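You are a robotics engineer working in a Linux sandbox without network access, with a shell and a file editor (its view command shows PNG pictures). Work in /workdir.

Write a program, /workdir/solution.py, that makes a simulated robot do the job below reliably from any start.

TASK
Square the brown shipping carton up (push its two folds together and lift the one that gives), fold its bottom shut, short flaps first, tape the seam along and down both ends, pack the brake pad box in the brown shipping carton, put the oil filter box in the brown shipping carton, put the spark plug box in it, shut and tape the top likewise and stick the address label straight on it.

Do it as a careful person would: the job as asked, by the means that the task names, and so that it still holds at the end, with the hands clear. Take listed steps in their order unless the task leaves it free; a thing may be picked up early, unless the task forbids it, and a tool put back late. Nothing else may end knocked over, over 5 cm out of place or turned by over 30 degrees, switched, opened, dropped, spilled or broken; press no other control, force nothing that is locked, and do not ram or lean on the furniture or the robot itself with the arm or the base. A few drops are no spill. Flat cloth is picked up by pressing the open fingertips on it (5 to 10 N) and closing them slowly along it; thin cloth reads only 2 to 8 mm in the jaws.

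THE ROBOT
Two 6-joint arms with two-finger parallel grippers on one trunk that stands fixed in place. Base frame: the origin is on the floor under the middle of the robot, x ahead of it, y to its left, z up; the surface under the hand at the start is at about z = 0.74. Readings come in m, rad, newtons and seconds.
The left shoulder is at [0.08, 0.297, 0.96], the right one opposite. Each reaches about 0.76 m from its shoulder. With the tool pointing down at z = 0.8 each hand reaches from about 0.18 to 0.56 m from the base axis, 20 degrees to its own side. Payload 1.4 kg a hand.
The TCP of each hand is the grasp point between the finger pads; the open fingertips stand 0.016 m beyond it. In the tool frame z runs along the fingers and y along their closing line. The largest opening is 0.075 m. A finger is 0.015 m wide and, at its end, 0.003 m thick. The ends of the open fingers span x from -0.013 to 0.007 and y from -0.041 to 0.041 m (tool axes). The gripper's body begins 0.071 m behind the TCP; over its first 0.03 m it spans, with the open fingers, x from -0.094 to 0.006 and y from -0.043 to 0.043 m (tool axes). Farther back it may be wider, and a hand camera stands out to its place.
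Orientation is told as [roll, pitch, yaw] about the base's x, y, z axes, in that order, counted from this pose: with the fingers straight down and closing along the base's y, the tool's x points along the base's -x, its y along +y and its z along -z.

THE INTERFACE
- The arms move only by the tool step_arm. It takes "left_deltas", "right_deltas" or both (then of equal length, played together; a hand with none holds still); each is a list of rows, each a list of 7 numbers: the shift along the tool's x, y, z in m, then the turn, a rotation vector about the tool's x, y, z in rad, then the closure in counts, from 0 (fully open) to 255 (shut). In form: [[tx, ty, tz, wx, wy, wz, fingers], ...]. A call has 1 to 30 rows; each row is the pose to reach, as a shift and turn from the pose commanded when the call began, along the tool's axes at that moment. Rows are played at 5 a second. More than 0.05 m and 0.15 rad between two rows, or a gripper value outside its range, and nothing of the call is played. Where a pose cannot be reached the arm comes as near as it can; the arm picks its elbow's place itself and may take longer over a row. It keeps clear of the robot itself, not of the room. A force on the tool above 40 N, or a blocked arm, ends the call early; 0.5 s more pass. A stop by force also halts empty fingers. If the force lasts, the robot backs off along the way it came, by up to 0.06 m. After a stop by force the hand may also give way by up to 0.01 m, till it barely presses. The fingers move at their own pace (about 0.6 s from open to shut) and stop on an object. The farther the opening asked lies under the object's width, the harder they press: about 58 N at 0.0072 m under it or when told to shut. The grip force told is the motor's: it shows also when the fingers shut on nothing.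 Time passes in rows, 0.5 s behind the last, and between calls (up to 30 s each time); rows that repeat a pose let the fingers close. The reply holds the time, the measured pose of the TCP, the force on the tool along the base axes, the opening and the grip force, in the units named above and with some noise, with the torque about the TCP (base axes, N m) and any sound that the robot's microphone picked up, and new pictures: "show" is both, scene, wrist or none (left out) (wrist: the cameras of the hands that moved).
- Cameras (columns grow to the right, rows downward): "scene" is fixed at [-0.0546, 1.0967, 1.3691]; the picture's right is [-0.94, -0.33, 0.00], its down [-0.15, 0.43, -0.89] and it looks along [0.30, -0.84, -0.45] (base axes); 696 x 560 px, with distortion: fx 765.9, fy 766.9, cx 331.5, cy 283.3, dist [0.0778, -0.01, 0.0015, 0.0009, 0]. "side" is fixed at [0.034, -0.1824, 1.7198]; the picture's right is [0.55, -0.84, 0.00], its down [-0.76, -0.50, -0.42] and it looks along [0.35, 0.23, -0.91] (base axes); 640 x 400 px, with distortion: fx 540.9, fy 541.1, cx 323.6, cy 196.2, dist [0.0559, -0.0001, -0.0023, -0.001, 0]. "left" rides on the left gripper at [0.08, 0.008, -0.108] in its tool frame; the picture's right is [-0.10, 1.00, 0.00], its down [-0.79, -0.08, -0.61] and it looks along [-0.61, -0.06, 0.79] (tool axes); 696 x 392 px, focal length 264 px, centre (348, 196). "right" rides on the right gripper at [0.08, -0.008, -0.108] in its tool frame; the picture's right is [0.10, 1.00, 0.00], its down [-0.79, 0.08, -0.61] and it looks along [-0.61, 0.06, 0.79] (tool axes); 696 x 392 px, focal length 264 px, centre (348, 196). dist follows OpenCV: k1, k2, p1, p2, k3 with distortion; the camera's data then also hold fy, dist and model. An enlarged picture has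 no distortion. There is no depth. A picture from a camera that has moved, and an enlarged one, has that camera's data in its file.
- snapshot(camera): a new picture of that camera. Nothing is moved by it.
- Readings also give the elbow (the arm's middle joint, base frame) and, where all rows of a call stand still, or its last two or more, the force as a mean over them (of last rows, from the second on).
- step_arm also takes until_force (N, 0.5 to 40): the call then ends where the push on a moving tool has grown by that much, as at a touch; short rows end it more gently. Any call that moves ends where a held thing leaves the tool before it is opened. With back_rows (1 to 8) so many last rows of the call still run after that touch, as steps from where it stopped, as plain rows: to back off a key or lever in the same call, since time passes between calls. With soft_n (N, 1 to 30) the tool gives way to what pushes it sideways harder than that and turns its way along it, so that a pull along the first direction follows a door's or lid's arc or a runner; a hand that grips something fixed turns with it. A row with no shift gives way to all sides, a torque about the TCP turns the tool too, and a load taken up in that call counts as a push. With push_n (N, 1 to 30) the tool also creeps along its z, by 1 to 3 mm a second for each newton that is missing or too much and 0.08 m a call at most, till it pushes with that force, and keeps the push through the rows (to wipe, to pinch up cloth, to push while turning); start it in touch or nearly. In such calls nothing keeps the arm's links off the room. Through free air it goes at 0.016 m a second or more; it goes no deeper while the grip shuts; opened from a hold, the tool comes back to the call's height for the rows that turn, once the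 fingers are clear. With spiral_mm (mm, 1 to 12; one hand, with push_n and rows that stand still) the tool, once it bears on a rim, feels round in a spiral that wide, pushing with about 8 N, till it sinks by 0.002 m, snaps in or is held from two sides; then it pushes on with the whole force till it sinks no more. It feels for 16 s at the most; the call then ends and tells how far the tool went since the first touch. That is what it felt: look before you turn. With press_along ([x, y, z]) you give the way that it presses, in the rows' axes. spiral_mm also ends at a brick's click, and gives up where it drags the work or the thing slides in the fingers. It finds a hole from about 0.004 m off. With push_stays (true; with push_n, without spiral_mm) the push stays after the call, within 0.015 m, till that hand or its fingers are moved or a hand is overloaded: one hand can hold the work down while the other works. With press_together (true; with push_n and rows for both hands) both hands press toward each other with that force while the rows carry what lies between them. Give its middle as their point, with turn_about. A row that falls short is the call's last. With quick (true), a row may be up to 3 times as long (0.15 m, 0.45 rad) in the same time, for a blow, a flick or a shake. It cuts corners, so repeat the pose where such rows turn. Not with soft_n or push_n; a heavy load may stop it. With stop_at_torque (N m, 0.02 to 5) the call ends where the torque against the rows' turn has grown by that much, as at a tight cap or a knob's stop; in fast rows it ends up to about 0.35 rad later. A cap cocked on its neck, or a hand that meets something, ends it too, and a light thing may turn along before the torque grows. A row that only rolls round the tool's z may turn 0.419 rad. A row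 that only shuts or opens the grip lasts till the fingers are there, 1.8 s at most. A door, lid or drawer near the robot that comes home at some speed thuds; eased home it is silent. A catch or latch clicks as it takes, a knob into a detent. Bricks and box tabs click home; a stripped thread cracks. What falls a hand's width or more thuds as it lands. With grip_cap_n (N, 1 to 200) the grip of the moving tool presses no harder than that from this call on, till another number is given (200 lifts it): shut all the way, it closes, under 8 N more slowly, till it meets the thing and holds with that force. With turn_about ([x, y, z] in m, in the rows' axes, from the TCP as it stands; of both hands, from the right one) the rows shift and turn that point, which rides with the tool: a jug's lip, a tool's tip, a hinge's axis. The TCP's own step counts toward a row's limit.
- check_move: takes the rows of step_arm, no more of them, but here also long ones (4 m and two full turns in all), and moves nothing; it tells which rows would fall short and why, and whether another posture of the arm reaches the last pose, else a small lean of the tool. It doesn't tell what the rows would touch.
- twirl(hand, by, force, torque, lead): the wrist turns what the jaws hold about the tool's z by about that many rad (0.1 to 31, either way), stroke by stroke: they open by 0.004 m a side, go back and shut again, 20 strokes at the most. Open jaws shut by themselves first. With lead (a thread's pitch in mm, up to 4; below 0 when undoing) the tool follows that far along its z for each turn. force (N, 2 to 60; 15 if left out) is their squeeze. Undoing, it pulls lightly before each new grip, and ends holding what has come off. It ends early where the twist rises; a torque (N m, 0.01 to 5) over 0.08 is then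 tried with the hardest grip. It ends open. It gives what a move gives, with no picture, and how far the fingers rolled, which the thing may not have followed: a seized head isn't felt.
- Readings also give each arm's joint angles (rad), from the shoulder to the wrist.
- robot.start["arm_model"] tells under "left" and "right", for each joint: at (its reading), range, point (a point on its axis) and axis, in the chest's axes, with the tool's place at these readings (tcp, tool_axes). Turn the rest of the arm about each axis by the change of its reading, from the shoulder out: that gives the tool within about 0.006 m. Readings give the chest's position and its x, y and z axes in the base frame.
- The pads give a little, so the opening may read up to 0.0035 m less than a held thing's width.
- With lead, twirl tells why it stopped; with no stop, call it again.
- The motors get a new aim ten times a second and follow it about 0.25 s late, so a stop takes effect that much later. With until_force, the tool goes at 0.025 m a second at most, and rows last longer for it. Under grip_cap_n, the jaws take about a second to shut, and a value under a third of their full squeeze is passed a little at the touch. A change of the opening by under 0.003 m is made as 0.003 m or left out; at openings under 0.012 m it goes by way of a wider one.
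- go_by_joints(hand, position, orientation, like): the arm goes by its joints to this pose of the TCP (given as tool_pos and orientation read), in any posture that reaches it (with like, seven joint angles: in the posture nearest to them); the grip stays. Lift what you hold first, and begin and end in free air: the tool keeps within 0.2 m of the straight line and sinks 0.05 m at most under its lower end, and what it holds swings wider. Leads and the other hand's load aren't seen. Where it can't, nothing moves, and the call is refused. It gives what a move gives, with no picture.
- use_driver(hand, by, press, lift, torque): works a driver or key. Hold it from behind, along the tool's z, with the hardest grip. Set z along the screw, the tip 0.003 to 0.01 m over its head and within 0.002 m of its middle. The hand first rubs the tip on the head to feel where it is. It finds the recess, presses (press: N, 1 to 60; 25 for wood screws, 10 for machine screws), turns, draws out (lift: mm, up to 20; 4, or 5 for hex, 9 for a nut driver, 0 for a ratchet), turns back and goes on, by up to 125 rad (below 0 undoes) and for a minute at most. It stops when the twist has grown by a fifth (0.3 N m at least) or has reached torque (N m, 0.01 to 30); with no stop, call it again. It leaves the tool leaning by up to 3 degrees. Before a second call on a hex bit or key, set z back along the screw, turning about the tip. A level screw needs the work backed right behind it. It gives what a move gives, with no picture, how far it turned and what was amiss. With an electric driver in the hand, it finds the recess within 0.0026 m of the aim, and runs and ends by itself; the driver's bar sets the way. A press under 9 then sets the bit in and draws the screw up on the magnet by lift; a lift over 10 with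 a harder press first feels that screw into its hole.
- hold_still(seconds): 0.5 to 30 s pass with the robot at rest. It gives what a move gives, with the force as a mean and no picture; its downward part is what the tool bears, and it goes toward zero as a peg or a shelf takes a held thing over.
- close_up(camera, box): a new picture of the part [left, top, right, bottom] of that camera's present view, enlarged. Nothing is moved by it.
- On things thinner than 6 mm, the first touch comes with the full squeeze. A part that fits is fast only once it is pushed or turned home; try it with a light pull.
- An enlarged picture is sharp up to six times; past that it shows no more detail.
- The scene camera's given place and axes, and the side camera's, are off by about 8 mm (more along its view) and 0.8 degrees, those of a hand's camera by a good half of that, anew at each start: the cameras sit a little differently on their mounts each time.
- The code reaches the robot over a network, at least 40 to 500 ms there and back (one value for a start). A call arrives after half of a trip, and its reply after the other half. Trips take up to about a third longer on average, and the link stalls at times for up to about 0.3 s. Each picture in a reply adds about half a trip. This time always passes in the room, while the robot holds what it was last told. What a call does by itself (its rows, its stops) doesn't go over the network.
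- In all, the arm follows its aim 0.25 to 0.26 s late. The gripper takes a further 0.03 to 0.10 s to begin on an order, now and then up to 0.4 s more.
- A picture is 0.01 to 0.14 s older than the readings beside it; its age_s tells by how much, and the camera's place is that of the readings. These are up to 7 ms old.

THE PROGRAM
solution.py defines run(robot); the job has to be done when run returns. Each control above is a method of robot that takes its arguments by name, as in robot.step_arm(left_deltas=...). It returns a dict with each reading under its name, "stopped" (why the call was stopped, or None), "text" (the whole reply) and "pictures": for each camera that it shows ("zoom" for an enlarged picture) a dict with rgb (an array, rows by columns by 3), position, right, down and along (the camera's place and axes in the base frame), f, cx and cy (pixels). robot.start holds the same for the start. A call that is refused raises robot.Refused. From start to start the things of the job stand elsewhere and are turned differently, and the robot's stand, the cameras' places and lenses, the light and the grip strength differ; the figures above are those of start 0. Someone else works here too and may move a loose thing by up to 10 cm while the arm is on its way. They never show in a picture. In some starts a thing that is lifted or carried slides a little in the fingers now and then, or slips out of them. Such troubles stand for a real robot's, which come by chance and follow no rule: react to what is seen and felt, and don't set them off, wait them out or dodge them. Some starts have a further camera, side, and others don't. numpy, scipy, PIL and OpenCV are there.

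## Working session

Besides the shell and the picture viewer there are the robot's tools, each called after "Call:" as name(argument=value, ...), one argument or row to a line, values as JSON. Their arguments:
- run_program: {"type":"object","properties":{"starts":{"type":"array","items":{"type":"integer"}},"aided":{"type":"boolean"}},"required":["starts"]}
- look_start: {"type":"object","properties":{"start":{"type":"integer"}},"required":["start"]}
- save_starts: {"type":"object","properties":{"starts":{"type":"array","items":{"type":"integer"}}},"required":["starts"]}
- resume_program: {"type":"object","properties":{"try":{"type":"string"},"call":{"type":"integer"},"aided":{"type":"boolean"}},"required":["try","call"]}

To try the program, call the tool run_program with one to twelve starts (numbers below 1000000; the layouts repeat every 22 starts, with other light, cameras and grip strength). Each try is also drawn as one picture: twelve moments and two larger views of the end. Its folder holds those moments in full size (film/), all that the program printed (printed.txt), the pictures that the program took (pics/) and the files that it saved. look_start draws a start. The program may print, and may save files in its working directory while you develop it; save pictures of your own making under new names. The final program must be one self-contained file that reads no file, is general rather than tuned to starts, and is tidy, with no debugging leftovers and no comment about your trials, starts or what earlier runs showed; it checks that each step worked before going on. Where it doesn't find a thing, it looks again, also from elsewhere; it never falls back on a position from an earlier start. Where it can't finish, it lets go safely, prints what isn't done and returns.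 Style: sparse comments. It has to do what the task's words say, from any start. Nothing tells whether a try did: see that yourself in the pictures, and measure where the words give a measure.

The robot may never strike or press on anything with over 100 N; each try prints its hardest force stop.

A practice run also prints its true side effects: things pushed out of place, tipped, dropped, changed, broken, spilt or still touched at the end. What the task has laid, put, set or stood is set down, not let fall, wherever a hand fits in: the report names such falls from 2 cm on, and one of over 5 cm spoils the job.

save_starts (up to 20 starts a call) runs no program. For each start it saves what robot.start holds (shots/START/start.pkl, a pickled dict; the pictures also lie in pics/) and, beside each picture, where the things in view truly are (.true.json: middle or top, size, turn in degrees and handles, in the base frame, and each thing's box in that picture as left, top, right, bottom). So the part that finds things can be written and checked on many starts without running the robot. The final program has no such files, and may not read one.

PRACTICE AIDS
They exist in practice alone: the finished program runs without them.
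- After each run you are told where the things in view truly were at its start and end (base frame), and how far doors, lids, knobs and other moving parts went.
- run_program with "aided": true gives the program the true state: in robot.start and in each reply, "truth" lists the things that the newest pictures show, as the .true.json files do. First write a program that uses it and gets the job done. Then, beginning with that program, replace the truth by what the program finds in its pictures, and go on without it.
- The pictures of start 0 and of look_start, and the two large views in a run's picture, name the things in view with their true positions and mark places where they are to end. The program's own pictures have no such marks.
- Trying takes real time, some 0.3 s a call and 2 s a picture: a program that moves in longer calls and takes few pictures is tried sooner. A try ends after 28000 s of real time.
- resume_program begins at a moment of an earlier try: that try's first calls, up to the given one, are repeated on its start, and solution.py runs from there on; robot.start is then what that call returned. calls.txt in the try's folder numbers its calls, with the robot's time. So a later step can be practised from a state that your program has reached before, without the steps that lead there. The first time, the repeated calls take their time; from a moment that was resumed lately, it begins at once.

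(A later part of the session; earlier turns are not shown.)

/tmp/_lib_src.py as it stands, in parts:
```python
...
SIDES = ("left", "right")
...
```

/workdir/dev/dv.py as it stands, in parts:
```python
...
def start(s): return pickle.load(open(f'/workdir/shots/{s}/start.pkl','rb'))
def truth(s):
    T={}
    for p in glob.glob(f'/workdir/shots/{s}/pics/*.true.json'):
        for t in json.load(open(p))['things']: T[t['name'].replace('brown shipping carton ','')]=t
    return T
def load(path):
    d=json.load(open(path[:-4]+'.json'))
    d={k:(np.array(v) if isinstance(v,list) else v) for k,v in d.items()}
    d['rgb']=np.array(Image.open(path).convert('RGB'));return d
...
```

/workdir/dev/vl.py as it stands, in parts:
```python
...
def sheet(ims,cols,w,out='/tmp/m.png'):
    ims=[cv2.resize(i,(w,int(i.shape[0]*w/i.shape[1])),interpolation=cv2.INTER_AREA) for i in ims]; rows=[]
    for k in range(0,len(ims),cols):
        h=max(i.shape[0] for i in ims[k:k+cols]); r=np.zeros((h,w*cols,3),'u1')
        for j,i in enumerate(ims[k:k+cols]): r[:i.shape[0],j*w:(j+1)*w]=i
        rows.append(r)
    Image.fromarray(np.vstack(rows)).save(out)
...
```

```bash
cd /workdir; cat src/e_vision.py src/f_models.py; cat dev/vl.py dev/v4.py dev/v5.py dev/x11.py dev/lib.py
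```

```text
# ---------------------------------------------------------------- fitting models to pictures

# Log ratios of red and blue to green, counted from the table's: middle, and the way along which shade spreads them.
HUES = {"table": ((0, 0), (0.01, -0.04)), "card": ((0.165, -0.15), (0.03, -0.06)), "tape": ((0.33, -0.56), (0.04, -0.13)),
        "red": ((0.8, 0.08), (0.3, -0.05)), "blue": ((-0.27, 0.66), (0.09, -0.17)), "yellow": ((0.13, -0.9), (0.03, -0.3)),
        "grey": ((-0.055, 0.175), (0.035, -0.07))}
TONES = {"white": ("grey", 1), "dark": ("grey", -1)}
COLOURS = [*HUES, *TONES]


class Prism:
    def __init__(self, outline, low, high, colour):
        a = np.asarray(outline, float)
        b = np.roll(a, -1, 0)
        out = np.array([unit((d[1], -d[0])) for d in b - a])
        self.normals = np.vstack([np.c_[out, np.zeros(len(a))], UP, -UP])
        self.offsets = np.r_[(out * a).sum(1), high, -low]
        at = lambda p, z: np.c_[p, np.full(len(p), z)]
        self.edges = np.concatenate([np.stack(e, 1) for e in ((at(a, low), at(b, low)), (at(a, high), at(b, high)), (at(a, low), at(a, high)))])
        self.colour = COLOURS.index(colour)


def block(half, colour, middle=(0, 0, 0)):
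    outline = np.array([(1, 1), (-1, 1), (-1, -1), (1, -1)]) * half[:2] + middle[:2]
    return Prism(outline, middle[2] - half[2], middle[2] + half[2], colour)


def drum(middle, radius, half, colour, sides=24):
    return Prism([middle[:2] + radius * heading(a)[:2] for a in np.arange(sides) * 2 * math.pi / sides], middle[2] - half, middle[2] + half, colour)


def cast(origin, rays, parts):
    """Depth, part and face normal that each ray meets first."""
    depth, index, normal = np.full(len(rays), 9.0), np.full(len(rays), -1), np.zeros((len(rays), 3))
    for k, (T, prism) in enumerate(parts):
        normals = prism.normals @ T[:3, :3].T
        slope = rays @ normals.T
        t = (prism.offsets - normals @ (origin - T[:3, 3])) / (slope + 1e-12)
        entries = np.where(slope < 0, t, -9)
        enter = entries.max(1)
        hit = (enter > 0) & (enter < np.where(slope < 0, 9, t).min(1)) & (enter < depth)
        depth[hit], index[hit], normal[hit] = enter[hit], k, normals[entries[hit].argmax(1)]
    return depth, index, normal


def nudge(p):
    return pose(p[:3], rot(p[3:6]))


class Unknown:
    """Numbers to be estimated, with what is believed of them beforehand."""

    def __init__(self, value, spread):
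        self.value = np.array(value, float)
        self.expect(spread)

    def expect(self, spread):
        self.mean, self.trust = self.value.copy(), np.diag(1 / (np.ones(len(self.value)) * spread) ** 2)


class Thing(Unknown):
    def __init__(self, value, spread, prisms, frames):
        super().__init__(value, spread)
        self.prisms, self.frames = prisms, frames

    def parts(self):
        return list(zip(self.frames(self.value), self.prisms))


class View:
    """A picture without distortion; where gives the camera's pose from the unknowns, balls hide what is behind the robot."""

    def __init__(self, picture, unknowns, where, balls, tint=None):
        self.focal, self.centre = vec(picture["f"], picture.get("fy", picture["f"])), vec(picture["cx"], picture["cy"]) - 0.5
        rgb, self.margin = np.asarray(picture["rgb"], np.float32), 3
        if picture.get("dist") is not None:
            K = np.vstack([np.c_[np.diag(self.focal), self.centre], UP])
            maps = cv2.initUndistortRectifyMap(K, np.array(picture["dist"], float), None, K, rgb.shape[1::-1], cv2.CV_32FC1)
            rgb = cv2.remap(rgb, *maps, cv2.INTER_CUBIC, borderMode=cv2.BORDER_REPLICATE).clip(0, 255)
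            self.margin = 12
        self.rgb, self.size = rgb, vec(*rgb.shape[1::-1])
        self.unknowns, self.where, self.balls = unknowns, where, balls
        log = np.log(cv2.GaussianBlur(rgb, (0, 0), 0.8) + 6)
        self.image = np.dstack([cv2.GaussianBlur(log[..., ::2] - log[..., 1:2], (0, 0), 0.7), log.mean(2)])
        self.tint = self.table_tint() if tint is None else tint
        self.image -= np.float32([*self.tint, np.percentile(self.image[..., 2], 75)])

    def table_tint(self):
        pixels = self.project(np.stack([*np.mgrid[0.3:0.7:0.01, -0.6:0.5:0.01], np.full((40, 110), TABLE)], -1))[0]
        values = self.sample(pixels)[self.inside(pixels)]
        red, blue, light = values.T
        pale = values[(light > 4.2) & (blue < -0.12) & (blue + 1.7 * red < -0.03) & (np.abs(red - 0.08) < 0.09), :2]
        tint = np.median(pale, 0) if len(pale) > 30 else vec(0.075, -0.22)
        for _ in range(4):
            near = pale[np.linalg.norm(pale - tint, axis=1) < 0.05]
            tint = np.median(near, 0) if len(near) else tint
        return tint

    @property
    def T(self):
        return self.where(*(u.value for u in self.unknowns))

    def project(self, points, T=None):
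        local = apply(inv(self.T if T is None else T), points)
        return local[..., :2] / np.maximum(local[..., 2:], 1e-3) * self.focal + self.centre, local[..., 2]

    def rays(self, pixels):
        return np.insert((pixels - self.centre) / self.focal, 2, 1, -1) @ self.T[:3, :3].T

    def inside(self, pixels):
        return ((pixels > self.margin) & (pixels < self.size - 1 - self.margin)).all(-1)

    def hidden(self, rays, depth):
        centres, radii = self.balls[0] - self.T[:3, 3], self.balls[1]
        length = np.linalg.norm(rays, axis=1)
        ahead = rays @ centres.T / length[:, None]
        near = (centres ** 2).sum(1) - ahead ** 2 < radii ** 2
        return (near & (ahead > radii) & (ahead - radii < (depth * length)[:, None])).any(1)

    def sample(self, pixels):
        return cv2.remap(self.image, np.float32(pixels), None, cv2.INTER_LINEAR, borderMode=cv2.BORDER_REPLICATE)

    @staticmethod
    def likeness(values):
        """How much each pixel looks like each of the colours."""
        blur = 0.035 + 0.03 * np.clip(-values[..., 2] - 0.5, 0, 2)
        odds = []
        for middle, spread in HUES.values():
            off, way, long = values[..., :2] - np.float32(middle), np.float32(unit(spread)), np.linalg.norm(spread)
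            wide = blur + 0.25 * long
            square = (off @ way) ** 2 / (long ** 2 + blur ** 2) + (off @ np.float32([way[1], -way[0]])) ** 2 / wide ** 2
            odds.append((1 + square / 6) ** -4)
        odds = np.stack(odds, -1)
        odds /= odds.sum(-1, keepdims=True) + 1e-3
        light = np.clip(2 * values[..., 2:] + 2.2, 0, 1)
        odds[..., :1] *= np.clip(2 * values[..., 2:] + 3.2, 0.2, 1)
        return np.concatenate([odds, odds[..., -1:] * light, odds[..., -1:] * (1 - light)], -1)

    def outline(self, parts, step):
        """Points on the parts' visible edges: part, place, picture normal, and the colours inside and outside."""
        T, rows = self.T, []
        for k, (P, prism) in enumerate(parts):
            ends = apply(P, prism.edges)
            reach = np.maximum(np.linalg.norm(ends.mean(1) - T[:3, 3], axis=1), 0.1)
            counts = np.ceil(np.linalg.norm(ends[:, 1] - ends[:, 0], axis=1) * self.focal[0] / reach / step - 0.3).astype(int)
            edge = np.repeat(np.arange(len(ends)), counts)
            t = (np.arange(len(edge)) - np.repeat(np.cumsum(counts) - counts, counts) + 0.5) / counts[edge]
            way = ends[edge, 1] - ends[edge, 0]
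            rows.append(np.c_[np.full(len(edge), k), ends[edge, 0] + t[:, None] * way, way])
        rows = np.vstack(rows)
        pixels, depth = self.project(rows[:, 1:4])
        keep = self.inside(pixels) & (depth > 0.03)
        keep[keep] = ~self.hidden(self.rays(pixels[keep]), depth[keep])
        part, points, pixels, depth = rows[keep, 0].astype(int), rows[keep, 1:4], pixels[keep], depth[keep]
        normal = (self.project(points + 1e-3 * rows[keep, 4:])[0] - pixels)[:, ::-1] * (1, -1)
        normal /= np.linalg.norm(normal, axis=1, keepdims=True) + 1e-12
        probes = self.rays(pixels + vec(-3, -0.1, 0.1, 3)[:, None, None] * normal)
        far, index, face = (a.reshape(4, len(part), *a.shape[1:]) for a in cast(T[:3, 3], probes.reshape(-1, 3), parts))
        own = (index == part) & (np.abs(far - depth) < 0.004)
        colour = np.r_[[prism.colour for _, prism in parts], -1][index]
        same_face = lambda a, b: ((face[a] * face[b]).sum(1) > 0.85) & (np.abs(far[a] - far[b]) < 0.02)
        rim = (colour[1] != colour[2]) & (colour[0] == colour[1]) & (colour[2] == colour[3])
        crease = (colour == colour[0]).all(0) & ~same_face(1, 2) & same_face(0, 1) & same_face(2, 3)
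        keep, flip = (own[1] | own[2]) & (rim | crease), ~own[1]
        normal[flip] *= -1
        return [a[keep] for a in (part, points, normal, np.where(flip, colour[2], colour[1]), np.where(flip, colour[1], colour[2]))]

    def match(self, parts, reach, step=7):
        """Where the picture shows the parts' edges: part, model point, picture normal, found pixel and confidence."""
        part, points, normal, inner, outer = self.outline(parts, step)
        if not len(part):
            return part, points, normal, normal, np.zeros(0)
        t = np.arange(-reach - 4, reach + 5)
        pixels = self.project(points)[0]
        lines = pixels[:, None] + t[:, None] * normal[:, None]
        values = sum(self.sample(lines + side * normal[:, None, ::-1] * (1, -1)) for side in (-1.5, 0, 1.5)) / 3
        odds = ndimage.uniform_filter1d(self.likeness(values), 3, axis=1)
        row, crease = np.arange(len(part)), (inner == outer)[:, None]
        within, beyond = odds[row, :, inner], odds[row, :, outer]
        beyond = np.where(crease, beyond, (1 - within) * np.where(outer[:, None] < 0, 1, 0.25 + 0.75 * beyond))
        slope = np.linalg.norm((values[:, 2:] - values[:, :-2]) * (2, 2, 1), axis=2)
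        middle, before, after = slope[:, 3:-3], slope[:, 2:-4], slope[:, 4:-2]
        score = within[:, 1:-7] * beyond[:, 7:-1] * middle ** 2 / (middle ** 2 + 0.012) * (middle >= np.maximum(before, after))
        score *= self.inside(lines[:, 4:-4])
        k = (score * np.exp(-(t[4:-4] / reach) ** 2)).argmax(1)
        shift = t[4:-4][k] + 0.5 * (after - before)[row, k] / np.maximum((2 * middle - before - after)[row, k], 1e-3)
        confidence = score[row, k] * np.where(crease[:, 0], 0.4 * (reach < 9), 1)
        return part, points, normal, pixels + np.clip(shift, -reach, reach)[:, None] * normal, np.where(confidence > 0.1, confidence, 0)


def twists(frames, value):
    """How frames shift and turn, about the base's origin, with each of the numbers that give them."""
    base = np.linalg.inv(np.array(frames(value)))
    D = np.array([np.array(frames(value + 1e-5 * e)) @ base for e in np.eye(len(value))]) / 1e-5
    return np.stack([D[..., 0, 3], D[..., 1, 3], D[..., 2, 3], D[..., 2, 1], D[..., 0, 2], D[..., 1, 0]], -1).transpose(1, 2, 0)


def fit(views, things, free, reaches):
    """Adjusts the free unknowns until the things' edges lie on the pictures'; returns how much of each thing was confirmed."""
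    starts = np.cumsum([0] + [len(u.value) for u in free])
    columns = {id(u): slice(a, b) for u, a, b in zip(free, starts, starts[1:])}
    owner = np.concatenate([[k] * len(thing.prisms) for k, thing in enumerate(things)])
    for reach in reaches:
        parts = [part for thing in things for part in thing.parts()]
        found = [view.match(parts, math.ceil(reach)) for view in views]
        undo = np.linalg.inv([T for T, _ in parts])
        for scale in (reach / 2, reach / 3, reach / 4):
            moved = np.array([T for thing in things for T in thing.frames(thing.value)]) @ undo
            motion = np.zeros((len(parts), 6, starts[-1]))
            for k, thing in enumerate(things):
                if id(thing) in columns:
                    motion[owner == k, :, columns[id(thing)]] = twists(thing.frames, thing.value)
            normal_matrix = block_diag(*(u.trust for u in free))
            pull = normal_matrix @ np.concatenate([u.mean - u.value for u in free])
            seen = np.zeros((len(things), len(views), 2))
            for v, (view, (part, points, normal, pixels, confidence)) in enumerate(zip(views, found)):
                T, points = view.T, (moved[part, :3, :3] @ points[..., None])[..., 0] + moved[part, :3, 3]
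                at, depth = view.project(points)
                miss = ((pixels - at) * normal).sum(1)
                slope = np.c_[normal * view.focal, -(normal * (at - view.centre)).sum(1)] / depth[:, None] @ T[:3, :3].T
                lever = np.c_[slope, np.cross(points, slope)]
                J = np.einsum("ni,nij->nj", lever, motion[part])
                values = [u.value for u in view.unknowns]
                for k, u in enumerate(view.unknowns):
                    if id(u) in columns:
                        J[:, columns[id(u)]] -= lever @ twists(lambda p: [view.where(*values[:k], p, *values[k + 1:])], u.value)[0]
                weight = confidence / (1 + (miss / max(scale, 0.8)) ** 2) ** 2 / max(scale, 1.5) ** 2
                normal_matrix += J.T @ (J * weight[:, None])
                pull += J.T @ (miss * weight)
                np.add.at(seen[:, v], owner[part], np.c_[(confidence > 0) & (np.abs(miss) < 2), np.ones(len(part))])
            step = np.linalg.solve(normal_matrix, pull)
            for u in free:
                u.value = u.value + step[columns[id(u)]]
    covariance = np.linalg.inv(normal_matrix)
    for u in free:
        u.covariance = covariance[columns[id(u)], columns[id(u)]]
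    for thing, counts in zip(things, seen):
        thing.seen = counts


# ---------------------------------------------------------------- models of the things

def on_table(p):
    return pose((p[0], p[1], TABLE), rz(p[2]))


def rigid(p, spread, prisms, offsets=None):
    offsets = offsets or [np.eye(4)] * len(prisms)
    return Thing(p, spread, prisms, lambda p: [on_table(p) @ T for T in offsets])


def table_model(p):
    """Origin in the middle of the front edge, x away from the robot."""
    return rigid(p, (0.1, 0.2, 0.2), [block(vec(0.3, 0.6, 0.0125), "table", (0.3, 0, -0.0125))])


def leaflet_model(p):
    """Origin in the middle of the board's foot, x away from the robot."""
    return rigid(p, (0.05, 0.05, 0.2), [block(vec(0.001, 0.21, 0.148), "white", (0, 0, 0.148))], [pose(R=ry(rad(27)))])


def goods_model(name, p):
    colour = dict(zip(GOODS, ("red", "blue", "yellow")))[name]
    return rigid(p, (0.03, 0.03, 0.5), [block(GOODS[name] / 2, colour, (0, 0, GOODS[name][2] / 2))])


def feeder_model(p):
    return rigid(p, (0.03, 0.03, 0.3), [block(FEEDER / 2 - (0.001, 0.001, 0.0005), "dark", (0, 0, FEEDER[2] / 2)),
                                        block(LABEL / 2 + (0, 0, 0.0002), "white", (-0.026, 0, FEEDER[2]))])


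def gun_prisms():
    return [block(vec(0.0625, 0.011, 0.017), "red", (0, 0, 0.029)), drum(ROLL, ROLL_RADIUS, 0.024, "tape"),
            drum(ROLL, 0.037, 0.0245, "red"), drum(ROLLER, ROLLER_RADIUS, 0.026, "dark", 12)]


def gun_model(p):
    return rigid(p, (0.03, 0.03, 0.3), gun_prisms())
from lib import *
import dv
from PIL import Image
def cam_pose(p): 
    R=Rotation.from_matrix(np.column_stack([p['right'],p['down'],p['along']])).as_matrix(); return pose(p['position'],R)
def draw(view,things,reach=4,scale=1):
    im=cv2.resize(np.clip(view.rgb,0,255).astype('u1'),None,fx=scale,fy=scale); parts=[p for t in things for p in t.parts()]
    part,points,normal,pix,conf=view.match(parts,reach); at=view.project(points)[0]
    P=lambda p:tuple(np.round((p+0.5)*scale-0.5).astype(int).tolist())
    for a,b,c in zip(at,pix,conf):
        if c>0: cv2.line(im,P(a),P(b),(255,255,0),1)
        cv2.circle(im,P(a),1,(0,255,0) if c>0 and np.linalg.norm(a-b)<2 else (255,0,255),-1)
    return im
def sheet(ims,cols,w,out='/tmp/m.png'):
    ims=[cv2.resize(i,(w,int(i.shape[0]*w/i.shape[1])),interpolation=cv2.INTER_AREA) for i in ims]; rows=[]
    for k in range(0,len(ims),cols):
        h=max(i.shape[0] for i in ims[k:k+cols]); r=np.zeros((h,w*cols,3),'u1')
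        for j,i in enumerate(ims[k:k+cols]): r[:i.shape[0],j*w:(j+1)*w]=i
        rows.append(r)
    Image.fromarray(np.vstack(rows)).save(out)
PAL=np.array([(230,220,160),(150,90,40),(255,140,0),(255,0,0),(0,0,255),(255,255,0),(0,0,0),(255,255,255),(60,60,80)])
def classes(view): return np.clip(view.likeness(view.image)@PAL,0,255).astype('u1')
from vl import *
run='/workdir/runs/005_start21'
L=pickle.load(open(run+'/log.pkl','rb')); T=truth(21)
print(L[3].keys())
for l in L:
    for t in l['r'].get('truth') or []: T[t['name'].replace('brown shipping carton ','')]=t
exec(open('/workdir/dev/hooks.py').read())
c=true_carton(T); P=c.panels()
carton=Thing([0],1,[block(h,'card') for _,h in P.values()],lambda p:[F for F,_ in P.values()])
xy=lambda n,d=0:(*T[n]['centre'][:2],rad(T[n]['yaw']+d))
goods=[goods_model(n,xy(n)) for n in GOODS]
feeder=feeder_model(xy('label feeder',90)); g=T['red tape gun']; gun=gun_model((*g['handles'][0][:2],rad(g['yaw'])))
lf=xy('leaflet',90); leaf=leaflet_model((lf[0]-0.0965,lf[1]-0.005,lf[2])); table=table_model((0.24,-0.06,lf[2]))
things=[carton,*goods,feeder,gun,leaf,table]
files=sorted(glob.glob(run+'/pics/*.png')); views=[]; info=[]
reads=[start(21)]+[l['r'] for l in L if 'left_tool_pos' in l['r']]
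for f in files:
    p=dv.load(f); cam=f.split('_')[-1][:-4]; C=cam_pose(p)
    def tp(r,s): return pose(r[s+'_tool_pos'],Rotation.from_euler("xyz", r[s+"_orientation"]).as_matrix()@DOWN_POSE)
    r=reads[0] if cam not in SIDES else min(reads,key=lambda r:np.linalg.norm(apply(tp(r,cam),(0.08,0.008*SIGN[cam],-0.108))-C[:3,3]))
    b=[arm_balls(s,np.delete(r[s+'_joint angles'],2),hand_balls(0.075),True) for s in SIDES]
    balls=(np.vstack([x[0][0] for x in b]),np.concatenate([x[1] for x in b]))
    u=Unknown(np.zeros(6),[0.012]*3+[0.06]*3 if cam in SIDES else [0.008]*3+[0.015]*3)
    v=View(p,[u],lambda p,C=C:pose(C[:3,3]+p[:3],rot(p[3:])@C[:3,:3]),balls); views.append(v); info.append((cam,r,C,tp(r,cam) if cam in SIDES else None))
t=time.time()
for v in views: fit([v],[carton,*goods,feeder],v.unknowns,(40,25,12,6))
print(time.time()-t)
fit(views,things,[table,leaf],(40,25,12,6))
fit(views,things,[v.unknowns[0] for v in views]+[table,leaf,gun,feeder],(6,4,3))
print(table.value,leaf.value,lf,gun.value-gun.mean,feeder.value-feeder.mean)
for v,(cam,r,C,Tt) in zip(views,info):
    u=v.unknowns[0]; s=''
    if Tt is not None: s=f"tcp {1000*(apply(v.T@inv(C),Tt[:3,3])-Tt[:3,3]).round(4)} rot(tool) {np.degrees(Tt[:3,:3].T@u.value[3:]).round(1)} q {np.degrees(np.delete(r[cam+'_joint angles'],2)).round()}"
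    print(cam,(1000*u.value[:3]).round(1),np.degrees(u.value[3:]).round(1),s)
pickle.dump([(i,v.T,v.unknowns[0].covariance) for i,v in zip(info,views)],open('/tmp/cams21.pkl','wb'))
sheet([draw(v,things) for v in views[1:7]],2,780)
from lib import *
from scipy.optimize import least_squares
D=pickle.load(open('/tmp/cams21.pkl','rb'))
for side in SIDES:
    S=[(np.delete(r[cam+'_joint angles'],2),C,Tt,T,cov) for (cam,r,C,Tt),T,cov in D if cam==side]
    print(side,'mount',np.mean([inv(Tt)@C for q,C,Tt,T,cov in S],0)[:3].round(4), 'fk err',np.abs([tool(side,q)[:3,3]-Tt[:3,3] for q,C,Tt,T,cov in S]).max())
    def res(p,pri=True):
        out=[]
        for q,C,Tt,T,cov in S:
            M=inv(tool(side,q))@C
            E=tool(side,q+p[:6])@nudge(p[6:12])@M
            out.append(np.r_[T[:3,3]-E[:3,3],rotvec(T[:3,:3]@E[:3,:3].T)])
        out=np.array(out)
        if not pri: return out
        W=[np.linalg.cholesky(np.linalg.inv(cov+np.diag([0.001**2]*3+[0.003**2]*3))).T for *_,cov in S]
        return np.r_[np.concatenate([w@o for w,o in zip(W,out)]),p[:6]/0.04,p[6:9]/0.004,p[9:]/0.01]
    r=least_squares(res,np.zeros(12),loss='soft_l1'); p=r.x
    print('offs',np.degrees(p[:6]).round(2),'mount',(1000*p[6:9]).round(1),np.degrees(p[9:]).round(2))
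    o=res(p,False); print(np.c_[1000*o[:,:3],np.degrees(o[:,3:]),[1000*np.sqrt(np.trace(c[-1][:3,:3])) for c in S],[1000*(tool(side,c[0]+p[:6])[:3,3]-tool(side,c[0])[:3,3]) for c in S]].round(1))
SURVEY = [((0.26, 0.42, 0.98), 20, 0, 0), ((0.42, 0.42, 0.96), -35, 0, 10), ((0.44, 0.24, 0.97), -95, -5, -10),
          ((0.42, 0.14, 0.93), -20, 15, -40), ((0.27, 0.14, 0.99), -15, 0, 0), ((0.36, 0.27, 0.9), -30, 20, 25)]
def run(robot):
    job = begin(robot); body = job.body
    try:
        for s in SIDES: body.home(s)
        body.boxes['unknown'] = (pose((0.8, 0, 0.74)), vec(0.7, 1.2, 0.08))
        body.boxes.update(leaflet_boxes(pose((0.54, -0.1, TABLE))))
        keep(job, robot.start['pictures'], 'start')
        for (x, y, z), yaw, pitch, roll in SURVEY:
            body.go(**{s: pose((x, SIGN[s] * y + (-0.08 if s == 'right' else 0.0), z), rx(SIGN[s] * rad(roll)) @ down(SIGN[s] * rad(yaw), rad(pitch))) for s in SIDES}, settle=False)
            for s in SIDES: keep(job, body.call('snapshot', camera=s)['pictures'], 'survey')
        for s in robot.start['pictures']:
            if s not in SIDES: keep(job, body.call('snapshot', camera=s)['pictures'], 'survey')
    finally: save()
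import sys,glob,pickle,json,os
_src=''.join(open(f).read() for f in sorted(glob.glob('/workdir/src/[a-y]_*.py')))
open('/tmp/_lib_src.py','w').write(_src)
exec(compile(_src,'/tmp/_lib_src.py','exec'))
np.set_printoptions(precision=4,suppress=True,linewidth=200)
def start(s): return pickle.load(open(f'/workdir/shots/{s}/start.pkl','rb'))
def truth(s):
    T={}
    for p in glob.glob(f'/workdir/shots/{s}/pics/*.true.json'):
        for t in json.load(open(p))['things']: T[t['name'].replace('brown shipping carton ','')]=t
    return T
class R0:
    start=start(0)
```

```bash
cd /workdir/dev; cat >> vl.py <<'E'
def shots(run):
    if isinstance(run,int): run=f"{'033' if run<11 else '034'}_start{run}"
    S=pickle.load(open(f'/workdir/runs/{run}/shots.pkl','rb'))
    for s in S: s['pic']['rgb']=cv2.imdecode(s['pic']['rgb'],1)
    return S
E
python3 - <<'E'
from vl import *
S=shots(2)
print([(s['tag'],s['cam']) for s in S]); print({k:v for k,v in S[0]['pic'].items() if k!='rgb'})
sheet([s['pic']['rgb'] for s in S[:16]],4,420)
for k in range(22):
    S=shots(k); p={s['cam']:s['pic'] for s in S if s['tag']=='start'}
    print(k,*[(c,np.round(p[c]['position'],2),np.round(p[c]['along'],2),p[c]['rgb'].shape[:2],round(p[c]['f'])) for c in p if c not in SIDES], p['left']['f'],p['left'].get('dist'))
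E
```

```text
[('start', 'scene'), ('start', 'right'), ('start', 'left'), ('start', 'side'), ('survey', 'left'), ('survey', 'right'), ('survey', 'left'), ('survey', 'right'), ('survey', 'left'), ('survey', 'right'), ('survey', 'left'), ('survey', 'right'), ('survey', 'left'), ('survey', 'right'), ('survey', 'left'), ('survey', 'right'), ('survey', 'scene'), ('survey', 'side')]
{'position': array([-0.0054,  1.1163,  1.2466]), 'right': array([-0.9106, -0.4133,  0.    ]), 'down': array([-0.1467,  0.3231, -0.9349]), 'along': array([ 0.3864, -0.8513, -0.3548]), 'f': 765.9, 'cx': 331.5, 'cy': 283.3, 'fy': 766.9, 'dist': array([ 0.0778, -0.01  ,  0.0015,  0.0009,  0.    ]), 'model': 'radial', 'age_s': 0.111}
0 ('scene', array([-0.05,  1.1 ,  1.37]), array([ 0.3 , -0.84, -0.45]), (560, 696), 766) ('side', array([ 0.03, -0.18,  1.72]), array([ 0.35,  0.23, -0.91]), (400, 640), 541) 263.9 None
1 ('scene', array([-0.05, -0.82,  1.11]), array([ 0.58,  0.76, -0.28]), (560, 696), 766) ('side', array([ 0.27, -0.11,  1.73]), array([ 0.15, -0.07, -0.99]), (400, 640), 410) 263.9 None
2 ('scene', array([-0.01,  1.12,  1.25]), array([ 0.39, -0.85, -0.35]), (560, 696), 766) ('side', array([0.34, 0.09, 1.77]), array([ 0.18, -0.06, -0.98]), (400, 640), 445) 263.9 None
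3 ('scene', array([-0.08,  0.76,  1.05]), array([ 0.52, -0.83, -0.18]), (560, 696), 766) ('side', array([0.03, 0.16, 2.12]), array([ 0.32, -0.17, -0.93]), (400, 640), 541) 263.9 None
4 ('scene', array([0.01, 0.84, 1.19]), array([ 0.45, -0.78, -0.44]), (560, 696), 766) ('side', array([ 0.66, -0.12,  1.73]), array([-0.23,  0.16, -0.96]), (400, 640), 419) 263.9 None
5 ('scene', array([0.63, 0.39, 2.04]), array([-0.16, -0.24, -0.96]), (560, 696), 766) ('side', array([-0.01,  0.27,  2.04]), array([ 0.34, -0.17, -0.93]), (400, 640), 541) 263.9 None
6 ('scene', array([-0.06, -0.65,  1.11]), array([ 0.61,  0.71, -0.34]), (560, 696), 591) ('side', array([0.29, 0.2 , 1.8 ]), array([ 0.22, -0.26, -0.94]), (400, 640), 541) 263.9 None
7 ('scene', array([0.22, 0.1 , 1.83]), array([ 0.17, -0.01, -0.98]), (560, 696), 571) ('side', array([0.6 , 0.69, 1.55]), array([-0.19, -0.63, -0.75]), (400, 640), 469) 263.9 None
8 ('scene', array([0.49, 0.85, 1.07]), array([-0.18, -0.95, -0.27]), (560, 696), 732) ('side', array([ 0.06, -0.03,  1.76]), array([ 0.27,  0.02, -0.96]), (400, 640), 462) 263.9 None
9 ('scene', array([ 0.25, -0.  ,  1.81]), array([ 0.14, -0.09, -0.99]), (560, 696), 636) ('side', array([ 0.72, -0.59,  1.56]), array([-0.29,  0.56, -0.78]), (400, 640), 471) 263.9 None
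10 ('scene', array([-0.08, -0.79,  1.1 ]), array([ 0.67,  0.69, -0.26]), (560, 696), 766) ('side', array([ 0.47, -0.11,  1.77]), array([-0.04, -0.09, -1.  ]), (400, 640), 356) 263.9 None
11 ('scene', array([ 0.04, -0.79,  1.21]), array([ 0.53,  0.75, -0.4 ]), (560, 696), 748) ('side', array([0.2 , 0.24, 1.79]), array([ 0.36, -0.31, -0.88]), (400, 640), 541) 263.9 None
12 ('scene', array([ 0.07, -0.69,  1.22]), array([ 0.53,  0.73, -0.43]), (560, 696), 762) ('side', array([0.05, 0.21, 2.05]), array([ 0.34, -0.13, -0.93]), (400, 640), 541) 263.9 None
13 ('scene', array([0.65, 0.71, 1.21]), array([-0.29, -0.83, -0.47]), (560, 696), 741) ('side', array([ 0.13, -0.68,  1.49]), array([ 0.28,  0.61, -0.74]), (400, 640), 502) 263.9 None
14 ('scene', array([0.06, 0.76, 1.22]), array([ 0.24, -0.86, -0.45]), (560, 696), 696) ('side', array([ 0.06, -0.12,  1.76]), array([ 0.27,  0.05, -0.96]), (400, 640), 478) 263.9 None
15 ('scene', array([0.58, 0.05, 1.73]), array([-0.19, -0.1 , -0.98]), (560, 696), 649) ('side', array([-0.04,  0.89,  1.55]), array([ 0.35, -0.7 , -0.63]), (400, 640), 541) 263.9 None
16 ('scene', array([0.14, 0.2 , 2.04]), array([ 0.28, -0.18, -0.94]), (560, 696), 766) ('side', array([0.64, 0.11, 1.7 ]), array([-0.19, -0.19, -0.96]), (400, 640), 464) 263.9 None
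17 ('scene', array([ 0.11, -0.81,  1.12]), array([ 0.42,  0.85, -0.31]), (560, 696), 653) ('side', array([ 0.31, -0.07,  1.8 ]), array([ 0.09,  0.12, -0.99]), (400, 640), 442) 263.9 None
18 ('scene', array([ 0.07, -0.73,  1.13]), array([ 0.46,  0.8 , -0.38]), (560, 696), 735) ('side', array([0.26, 0.27, 1.73]), array([ 0.15, -0.28, -0.95]), (400, 640), 394) 263.9 None
19 ('scene', array([ 0.03, -0.76,  1.27]), array([ 0.52,  0.7 , -0.49]), (560, 696), 761) ('side', array([0.23, 0.24, 1.79]), array([ 0.29, -0.36, -0.89]), (400, 640), 541) 263.9 None
20 ('scene', array([-0.15, -0.67,  1.18]), array([ 0.65,  0.66, -0.37]), (560, 696), 638) ('side', array([-0.04,  0.13,  2.08]), array([ 0.4 , -0.18, -0.9 ]), (400, 640), 541) 263.9 None
21 ('scene', array([0.06, 0.02, 1.74]), array([ 0.29, -0.01, -0.96]), (560, 696), 695) ('side', array([0.66, 0.13, 2.08]), array([-0.28, -0.11, -0.95]), (400, 640), 541) 263.9 None
```

View /tmp/m.png

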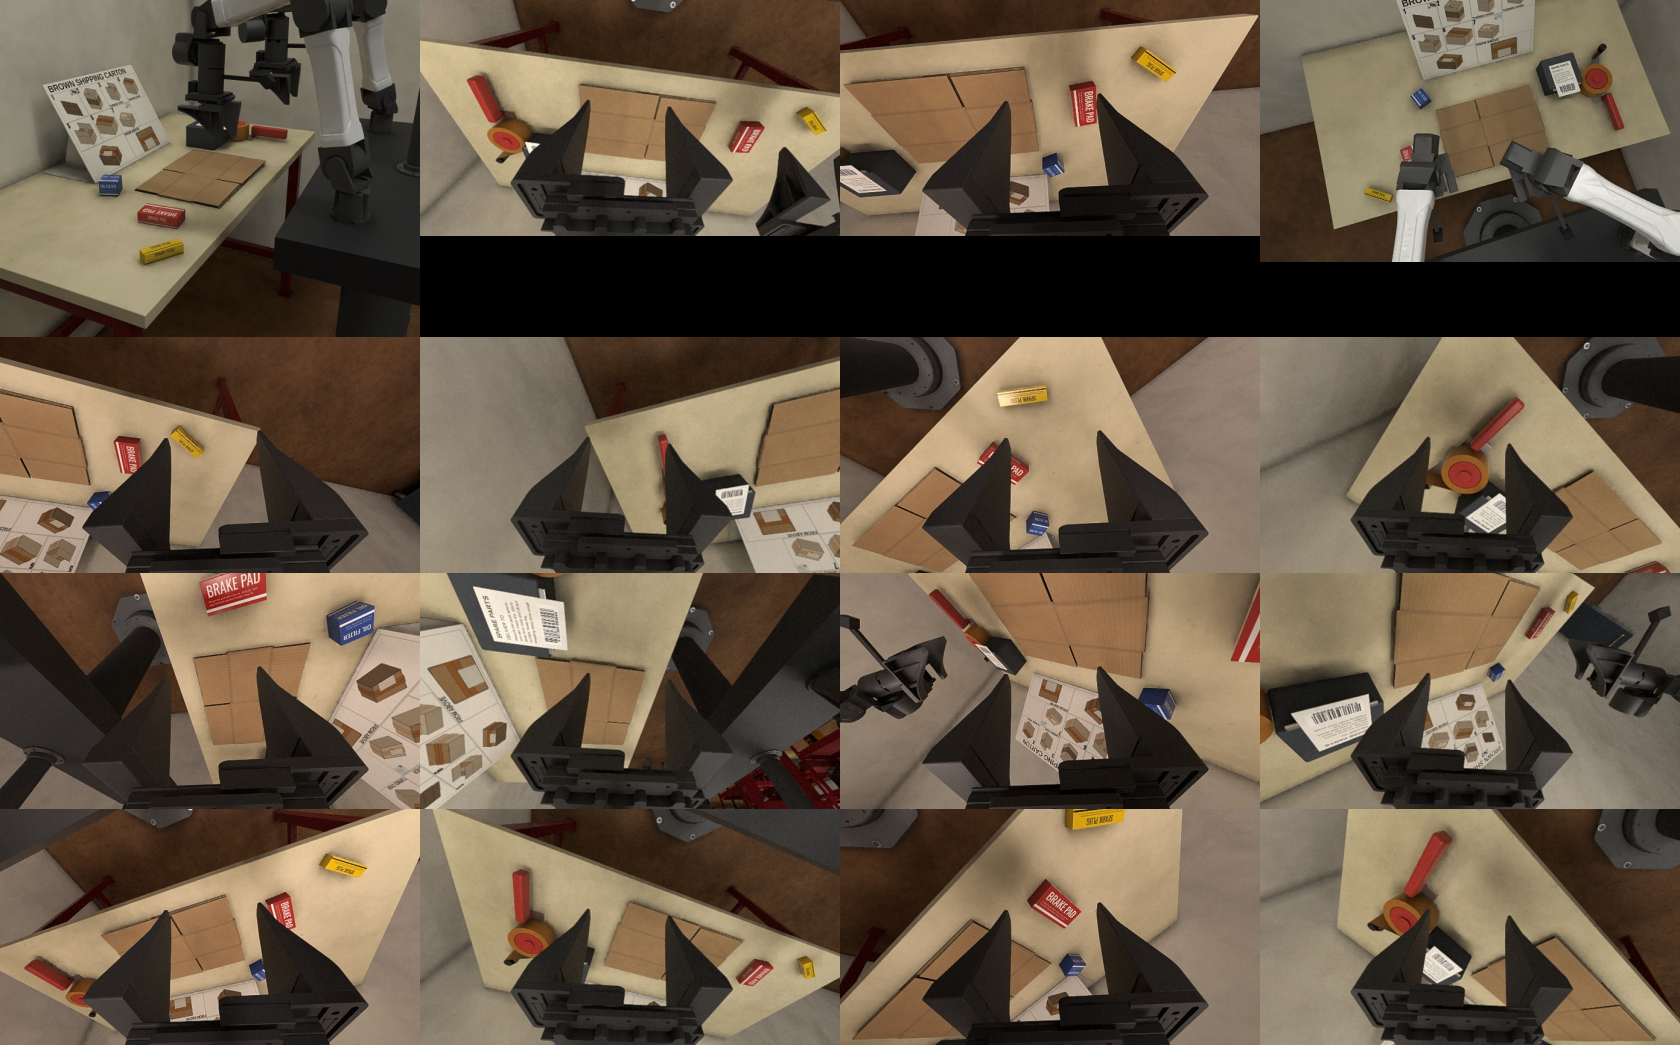

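```bash
cd /workdir/dev; python3 - <<'E'
from vl import *
for k in range(22):
    S=pickle.load(open(f"/workdir/runs/{'033' if k<11 else '034'}_start{k}/shots.pkl",'rb'))
    a,b=S[0]['truth'],S[-1]['truth']
    for n in a:
        d=np.linalg.norm(np.array(a[n]['centre'])-b[n]['centre'])
        if d>0.002: print(k,n,a[n]['centre'],b[n]['centre'])
print({n:{k:v for k,v in t.items() if k not in('name','box')} for n,t in b.items() if 'flap' not in n and 'wall' not in n})
E
cat lay.py; cat fake.py; cat k3.py
```

```text
from lib import *
def survey(s):
    return pickle.load(open(glob.glob(f'/workdir/runs/03[34]_start{s}/shots.pkl')[0],'rb'))
def layout(s):
    T=survey(s)[-1]['truth']
    tp=lambda t:pose((*t['centre'][:2],TABLE),rz(rad(t['yaw'])))
    o={}
    o['F']=tp(T['label feeder'])@pose(R=rz(math.pi/2))
    g=T['red tape gun']; o['G']=pose((*g['handles'][0][:2],TABLE),rz(rad(g['yaw'])))
    for n in GOODS: o[n]=tp(T[n])
    o['T']=T
    return o
if __name__=='__main__':
    for s in range(22):
        o=layout(s); T=o['T']; f=lambda P:f"({P[0,3]:.2f},{P[1,3]:.2f},{deg(azimuth(P[:3,0])):3.0f})"
        c=T['brown shipping carton']
        print(s,'C',np.round(c['centre'][:2],2),round(c['yaw']+90),'F',f(o['F']),'G',f(o['G']),*[n[0]+f(o[n]) for n in GOODS],'L',np.round(T['leaflet']['centre'][:2],2) if 'leaflet' in T else None, round(T['leaflet']['yaw']+90) if 'leaflet' in T else None)
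    print(list(T))
"""Offline stand-in: arms follow their aims exactly."""
from lib import *
import lib, time
exec(open('/workdir/dev/hooks.py').read(), vars(lib))
from lib import *
CLOCK=[0.0]
def fake_call(self, name, **kw):
    COUNT[0]+=1
    n=max([len(kw.get(s+'_deltas',[])) for s in SIDES]); CLOCK[0]+=n/5+0.8
    for a in self.arm.values():
        a.pose=a.aim.copy(); a.q=a.aim_q.copy(); a.width=max(a.opening,0.022 if 'grip_cap_n' in kw else 0)
        if solve(a.side,a.aim)[1]<0 and not getattr(a,'warned',0)==COUNT[0]-1: print('  !! unreachable',a.side,a.aim[:3,3],round(solve(a.side,a.aim)[1],2))
        if solve(a.side,a.aim)[1]<0: a.warned=COUNT[0]
    return {'stopped':None,'pictures':{},'text':''}
Body.call=fake_call
def fake_touch(self, side, way, force=7):
    self.move(**{side: shifted(self.arm[side].aim, 0.55*way)}); return True
Body.touch=fake_touch
Worker.check=Job.check=Worker.mark=Job.mark=Worker.gun_report=lambda job,tag:None
def fresh(s):
    T=pickle.load(open(glob.glob(f'/workdir/runs/03[34]_start{s}/shots.pkl')[0],'rb'))[-1]['truth']
    class R: start=lib.start(s)
    job=Job(R); JOB[:]=[job]; e=job.eyes=TruthEyes(job.body)
    for w in WORKERS: getattr(job,w).eyes=e
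    SEEN.clear(); SEEN.update(T); e.look(); SEEN.clear()
    e.poses['table']=pose((e.carton.floor()[0,3]-0.17,-0.1,TABLE)); e.gun_in_hand=lambda H:H
    return job
def resume(path):
    job=Job(R0); JOB[:]=[job]; restore(job,pickle.load(open(path,'rb'))); job.eyes.gun_in_hand=lambda H:H; return job
def pretend(job):
    """Makes the carton model follow what the steps would do."""
    f=job.folder; c=lambda:job.eyes.carton
    def after(name,effect):
        g=getattr(f,name)
        def h(*a): r=g(*a); effect(*a); job.eyes.note(); return r
        setattr(f,name,h)
    def sq(B): c().T=B@pose((0,0,0.079)); c().angle=rad(88)
    after('overbend',sq)
    after('fold_short',lambda *a:c().flaps.update({(w,c().upper_end()):rad(90) for w in SIDES}))
    after('spread_short',lambda:c().flaps.update({(w,c().upper_end()):rad(-40) for w in SIDES}))
    after('fold_long',lambda side:c().flaps.update({(('back' if (c().T[:3,2]@c().level()[:3,0]>0)==(side=='left') else 'front'),c().upper_end()):rad(50)}))
    g=job.taper.hold_flaps
    def h(L): g(L); c().flaps.update({(w,c().upper_end()):rad(90) for w in HINGE}); job.eyes.note()
    job.taper.hold_flaps=h
from fake import *
for s in map(int,sys.argv[1:]):
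    print('=====',s); job=fresh(s); pretend(job); t=time.time(); CLOCK[0]=0
    job.plan(); print('plan',time.time()-t)
    job.taper.shift_gun(job.gun_station); job.make_room(); job.body.rest(); job.square(); job.turn_over(0.127); job.shut(); job.tape()
    job.mover.place(job.turn_spot); job.turn_over(0.079,0.054); job.folder.spread_short(); job.body.rest()
    for n in GOODS: job.packer.pack(n)
    job.shut(); job.tape(); job.taper.shift_gun(job.gun_home); job.mover.place(job.turn_spot); job.labeller.stick(); job.body.rest()
    print('clock',CLOCK,time.time()-t)Traceback (most recent call last):
  File "<stdin>", line 6, in <module>
KeyError: 'centre'
```

Call:
save_starts(
  starts=[22,35,46,113,1002,5007,77777,424242],
)

```text
shots/22: start.pkl, pics/000_scene.true.json, pics/000_right.true.json, pics/000_left.true.json, pics/000_side.true.json
shots/35: start.pkl, pics/000_scene.true.json, pics/000_right.true.json, pics/000_left.true.json, pics/000_side.true.json
shots/46: start.pkl, pics/000_scene.true.json, pics/000_right.true.json, pics/000_left.true.json, pics/000_side.true.json
shots/113: start.pkl, pics/000_scene.true.json, pics/000_right.true.json, pics/000_left.true.json, pics/000_side.true.json
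shots/1002: start.pkl, pics/000_scene.true.json, pics/000_right.true.json, pics/000_left.true.json, pics/000_side.true.json
shots/5007: start.pkl, pics/000_scene.true.json, pics/000_right.true.json, pics/000_left.true.json, pics/000_side.true.json
shots/77777: start.pkl, pics/000_scene.true.json, pics/000_right.true.json, pics/000_left.true.json, pics/000_side.true.json
shots/424242: start.pkl, pics/000_scene.true.json, pics/000_right.true.json, pics/000_left.true.json, pics/000_side.true.json
```

```bash
cd /workdir/dev; python3 - <<'E'
from vl import *
for k in range(22):
    S=pickle.load(open(f"/workdir/runs/{'033' if k<11 else '034'}_start{k}/shots.pkl",'rb'))
    a,b=S[0]['truth'],S[-1]['truth']
    for n in a:
        if 'centre' not in a[n]: continue
        d=np.linalg.norm(np.array(a[n]['centre'])-b[n]['centre'])
        if d>0.002: print(k,n,a[n]['centre'],b[n]['centre'])
print({n:{k:v for k,v in t.items() if k not in('name','box')} for n,t in b.items() if 'flap' not in n and 'wall' not in n})
ims=[]
for k in [0,22,13,35,2,46,113,1002,5007,77777,424242]:
    p=start(k)['pictures']; ims.append(p['scene']['rgb'])
    print(k,k%22,*[(c,np.round(p[c]['position'],2),round(p[c]['f'])) for c in p if c not in SIDES], truth(k)['brown shipping carton']['centre'])
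sheet(ims,4,380)
E
```

```text
{'brown shipping carton': {'centre': [0.347, 0.015, 0.742], 'size': [0.21, 0.101, 0.004], 'yaw': -87.0, 'tilt': 0, 'foot_top_z': [0.74, 0.743]}, 'brake pad box': {'centre': [0.355, 0.221, 0.754], 'size': [0.1, 0.052, 0.028], 'yaw': 178.0, 'tilt': 0, 'foot_top_z': [0.74, 0.768]}, 'inside': {'top': [0.303, 0.013, 0.818], 'size': [0.198, 0.138], 'yaw': -87.0}, 'oil filter box': {'centre': [0.392, 0.363, 0.761], 'size': [0.05, 0.05, 0.042], 'yaw': -8.0, 'tilt': 0, 'foot_top_z': [0.74, 0.782]}, 'spark plug box': {'centre': [0.237, 0.334, 0.752], 'size': [0.088, 0.025, 0.025], 'yaw': 96.0, 'tilt': 0, 'foot_top_z': [0.74, 0.765]}, 'address label': {'centre': [0.463, -0.334, 0.815], 'size': [0.076, 0.114, 0.0], 'yaw': -87.0, 'tilt': 0, 'foot_top_z': [0.814, 0.816]}, 'label feeder': {'centre': [0.489, -0.332, 0.777], 'size': [0.12, 0.118, 0.075], 'yaw': -87.0, 'tilt': 0, 'foot_top_z': [0.74, 0.815]}, 'leaflet': {'centre': [0.696, -0.06, 0.873], 'size': [0.42, 0.193, 0.265], 'yaw': -87.0, 'tilt': 0, 'foot_top_z': [0.74, 1.005]}, 'red tape gun': {'centre': [0.408, -0.462, 0.769], 'size': [0.307, 0.125, 0.058], 'yaw': 3.0, 'tilt': 0, 'foot_top_z': [0.74, 0.798], 'handles': [[0.316, -0.484, 0.769]]}}
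0 0 ('scene', array([-0.05,  1.1 ,  1.37]), 766) ('side', array([ 0.03, -0.18,  1.72]), 541) [0.347, 0.117, 0.742]
22 0 ('scene', array([0.08, 0.8 , 1.23]), 684) ('side', array([ 0.1 , -0.  ,  1.74]), 518) [0.347, 0.117, 0.742]
13 13 ('scene', array([0.65, 0.71, 1.21]), 741) ('side', array([ 0.13, -0.68,  1.49]), 502) [0.36, -0.004, 0.742]
35 13 ('scene', array([0.6 , 0.77, 1.05]), 766) ('side', array([0.22, 0.03, 1.78]), 391) [0.36, -0.004, 0.742]
2 2 ('scene', array([-0.01,  1.12,  1.25]), 766) ('side', array([0.34, 0.09, 1.77]), 445) [0.502, 0.044, 0.742]
46 2 ('scene', array([-0.1 ,  1.05,  1.3 ]), 766) ('side', array([0.13, 0.28, 2.06]), 541) [0.502, 0.044, 0.742]
113 3 ('scene', array([0.22, 0.08, 1.82]), 611) ('side', array([0.74, 0.28, 2.11]), 541) [0.423, -0.062, 0.742]
1002 12 ('scene', array([0.28, 0.14, 1.82]), 652) ('side', array([ 0.16, -0.54,  1.57]), 541) [0.43, 0.042, 0.742]
5007 13 ('scene', array([0.06, 0.02, 2.1 ]), 766) ('side', array([ 0.59, -0.04,  1.76]), 402) [0.36, -0.004, 0.742]
77777 7 ('scene', array([0.07, 0.24, 2.14]), 766) ('side', array([ 0.78, -0.03,  2.14]), 541) [0.399, 0.037, 0.742]
424242 16 ('scene', array([ 0.23, -0.04,  1.83]), 546) ('side', array([ 0.76, -0.48,  1.65]), 488) [0.418, 0.034, 0.742]
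```

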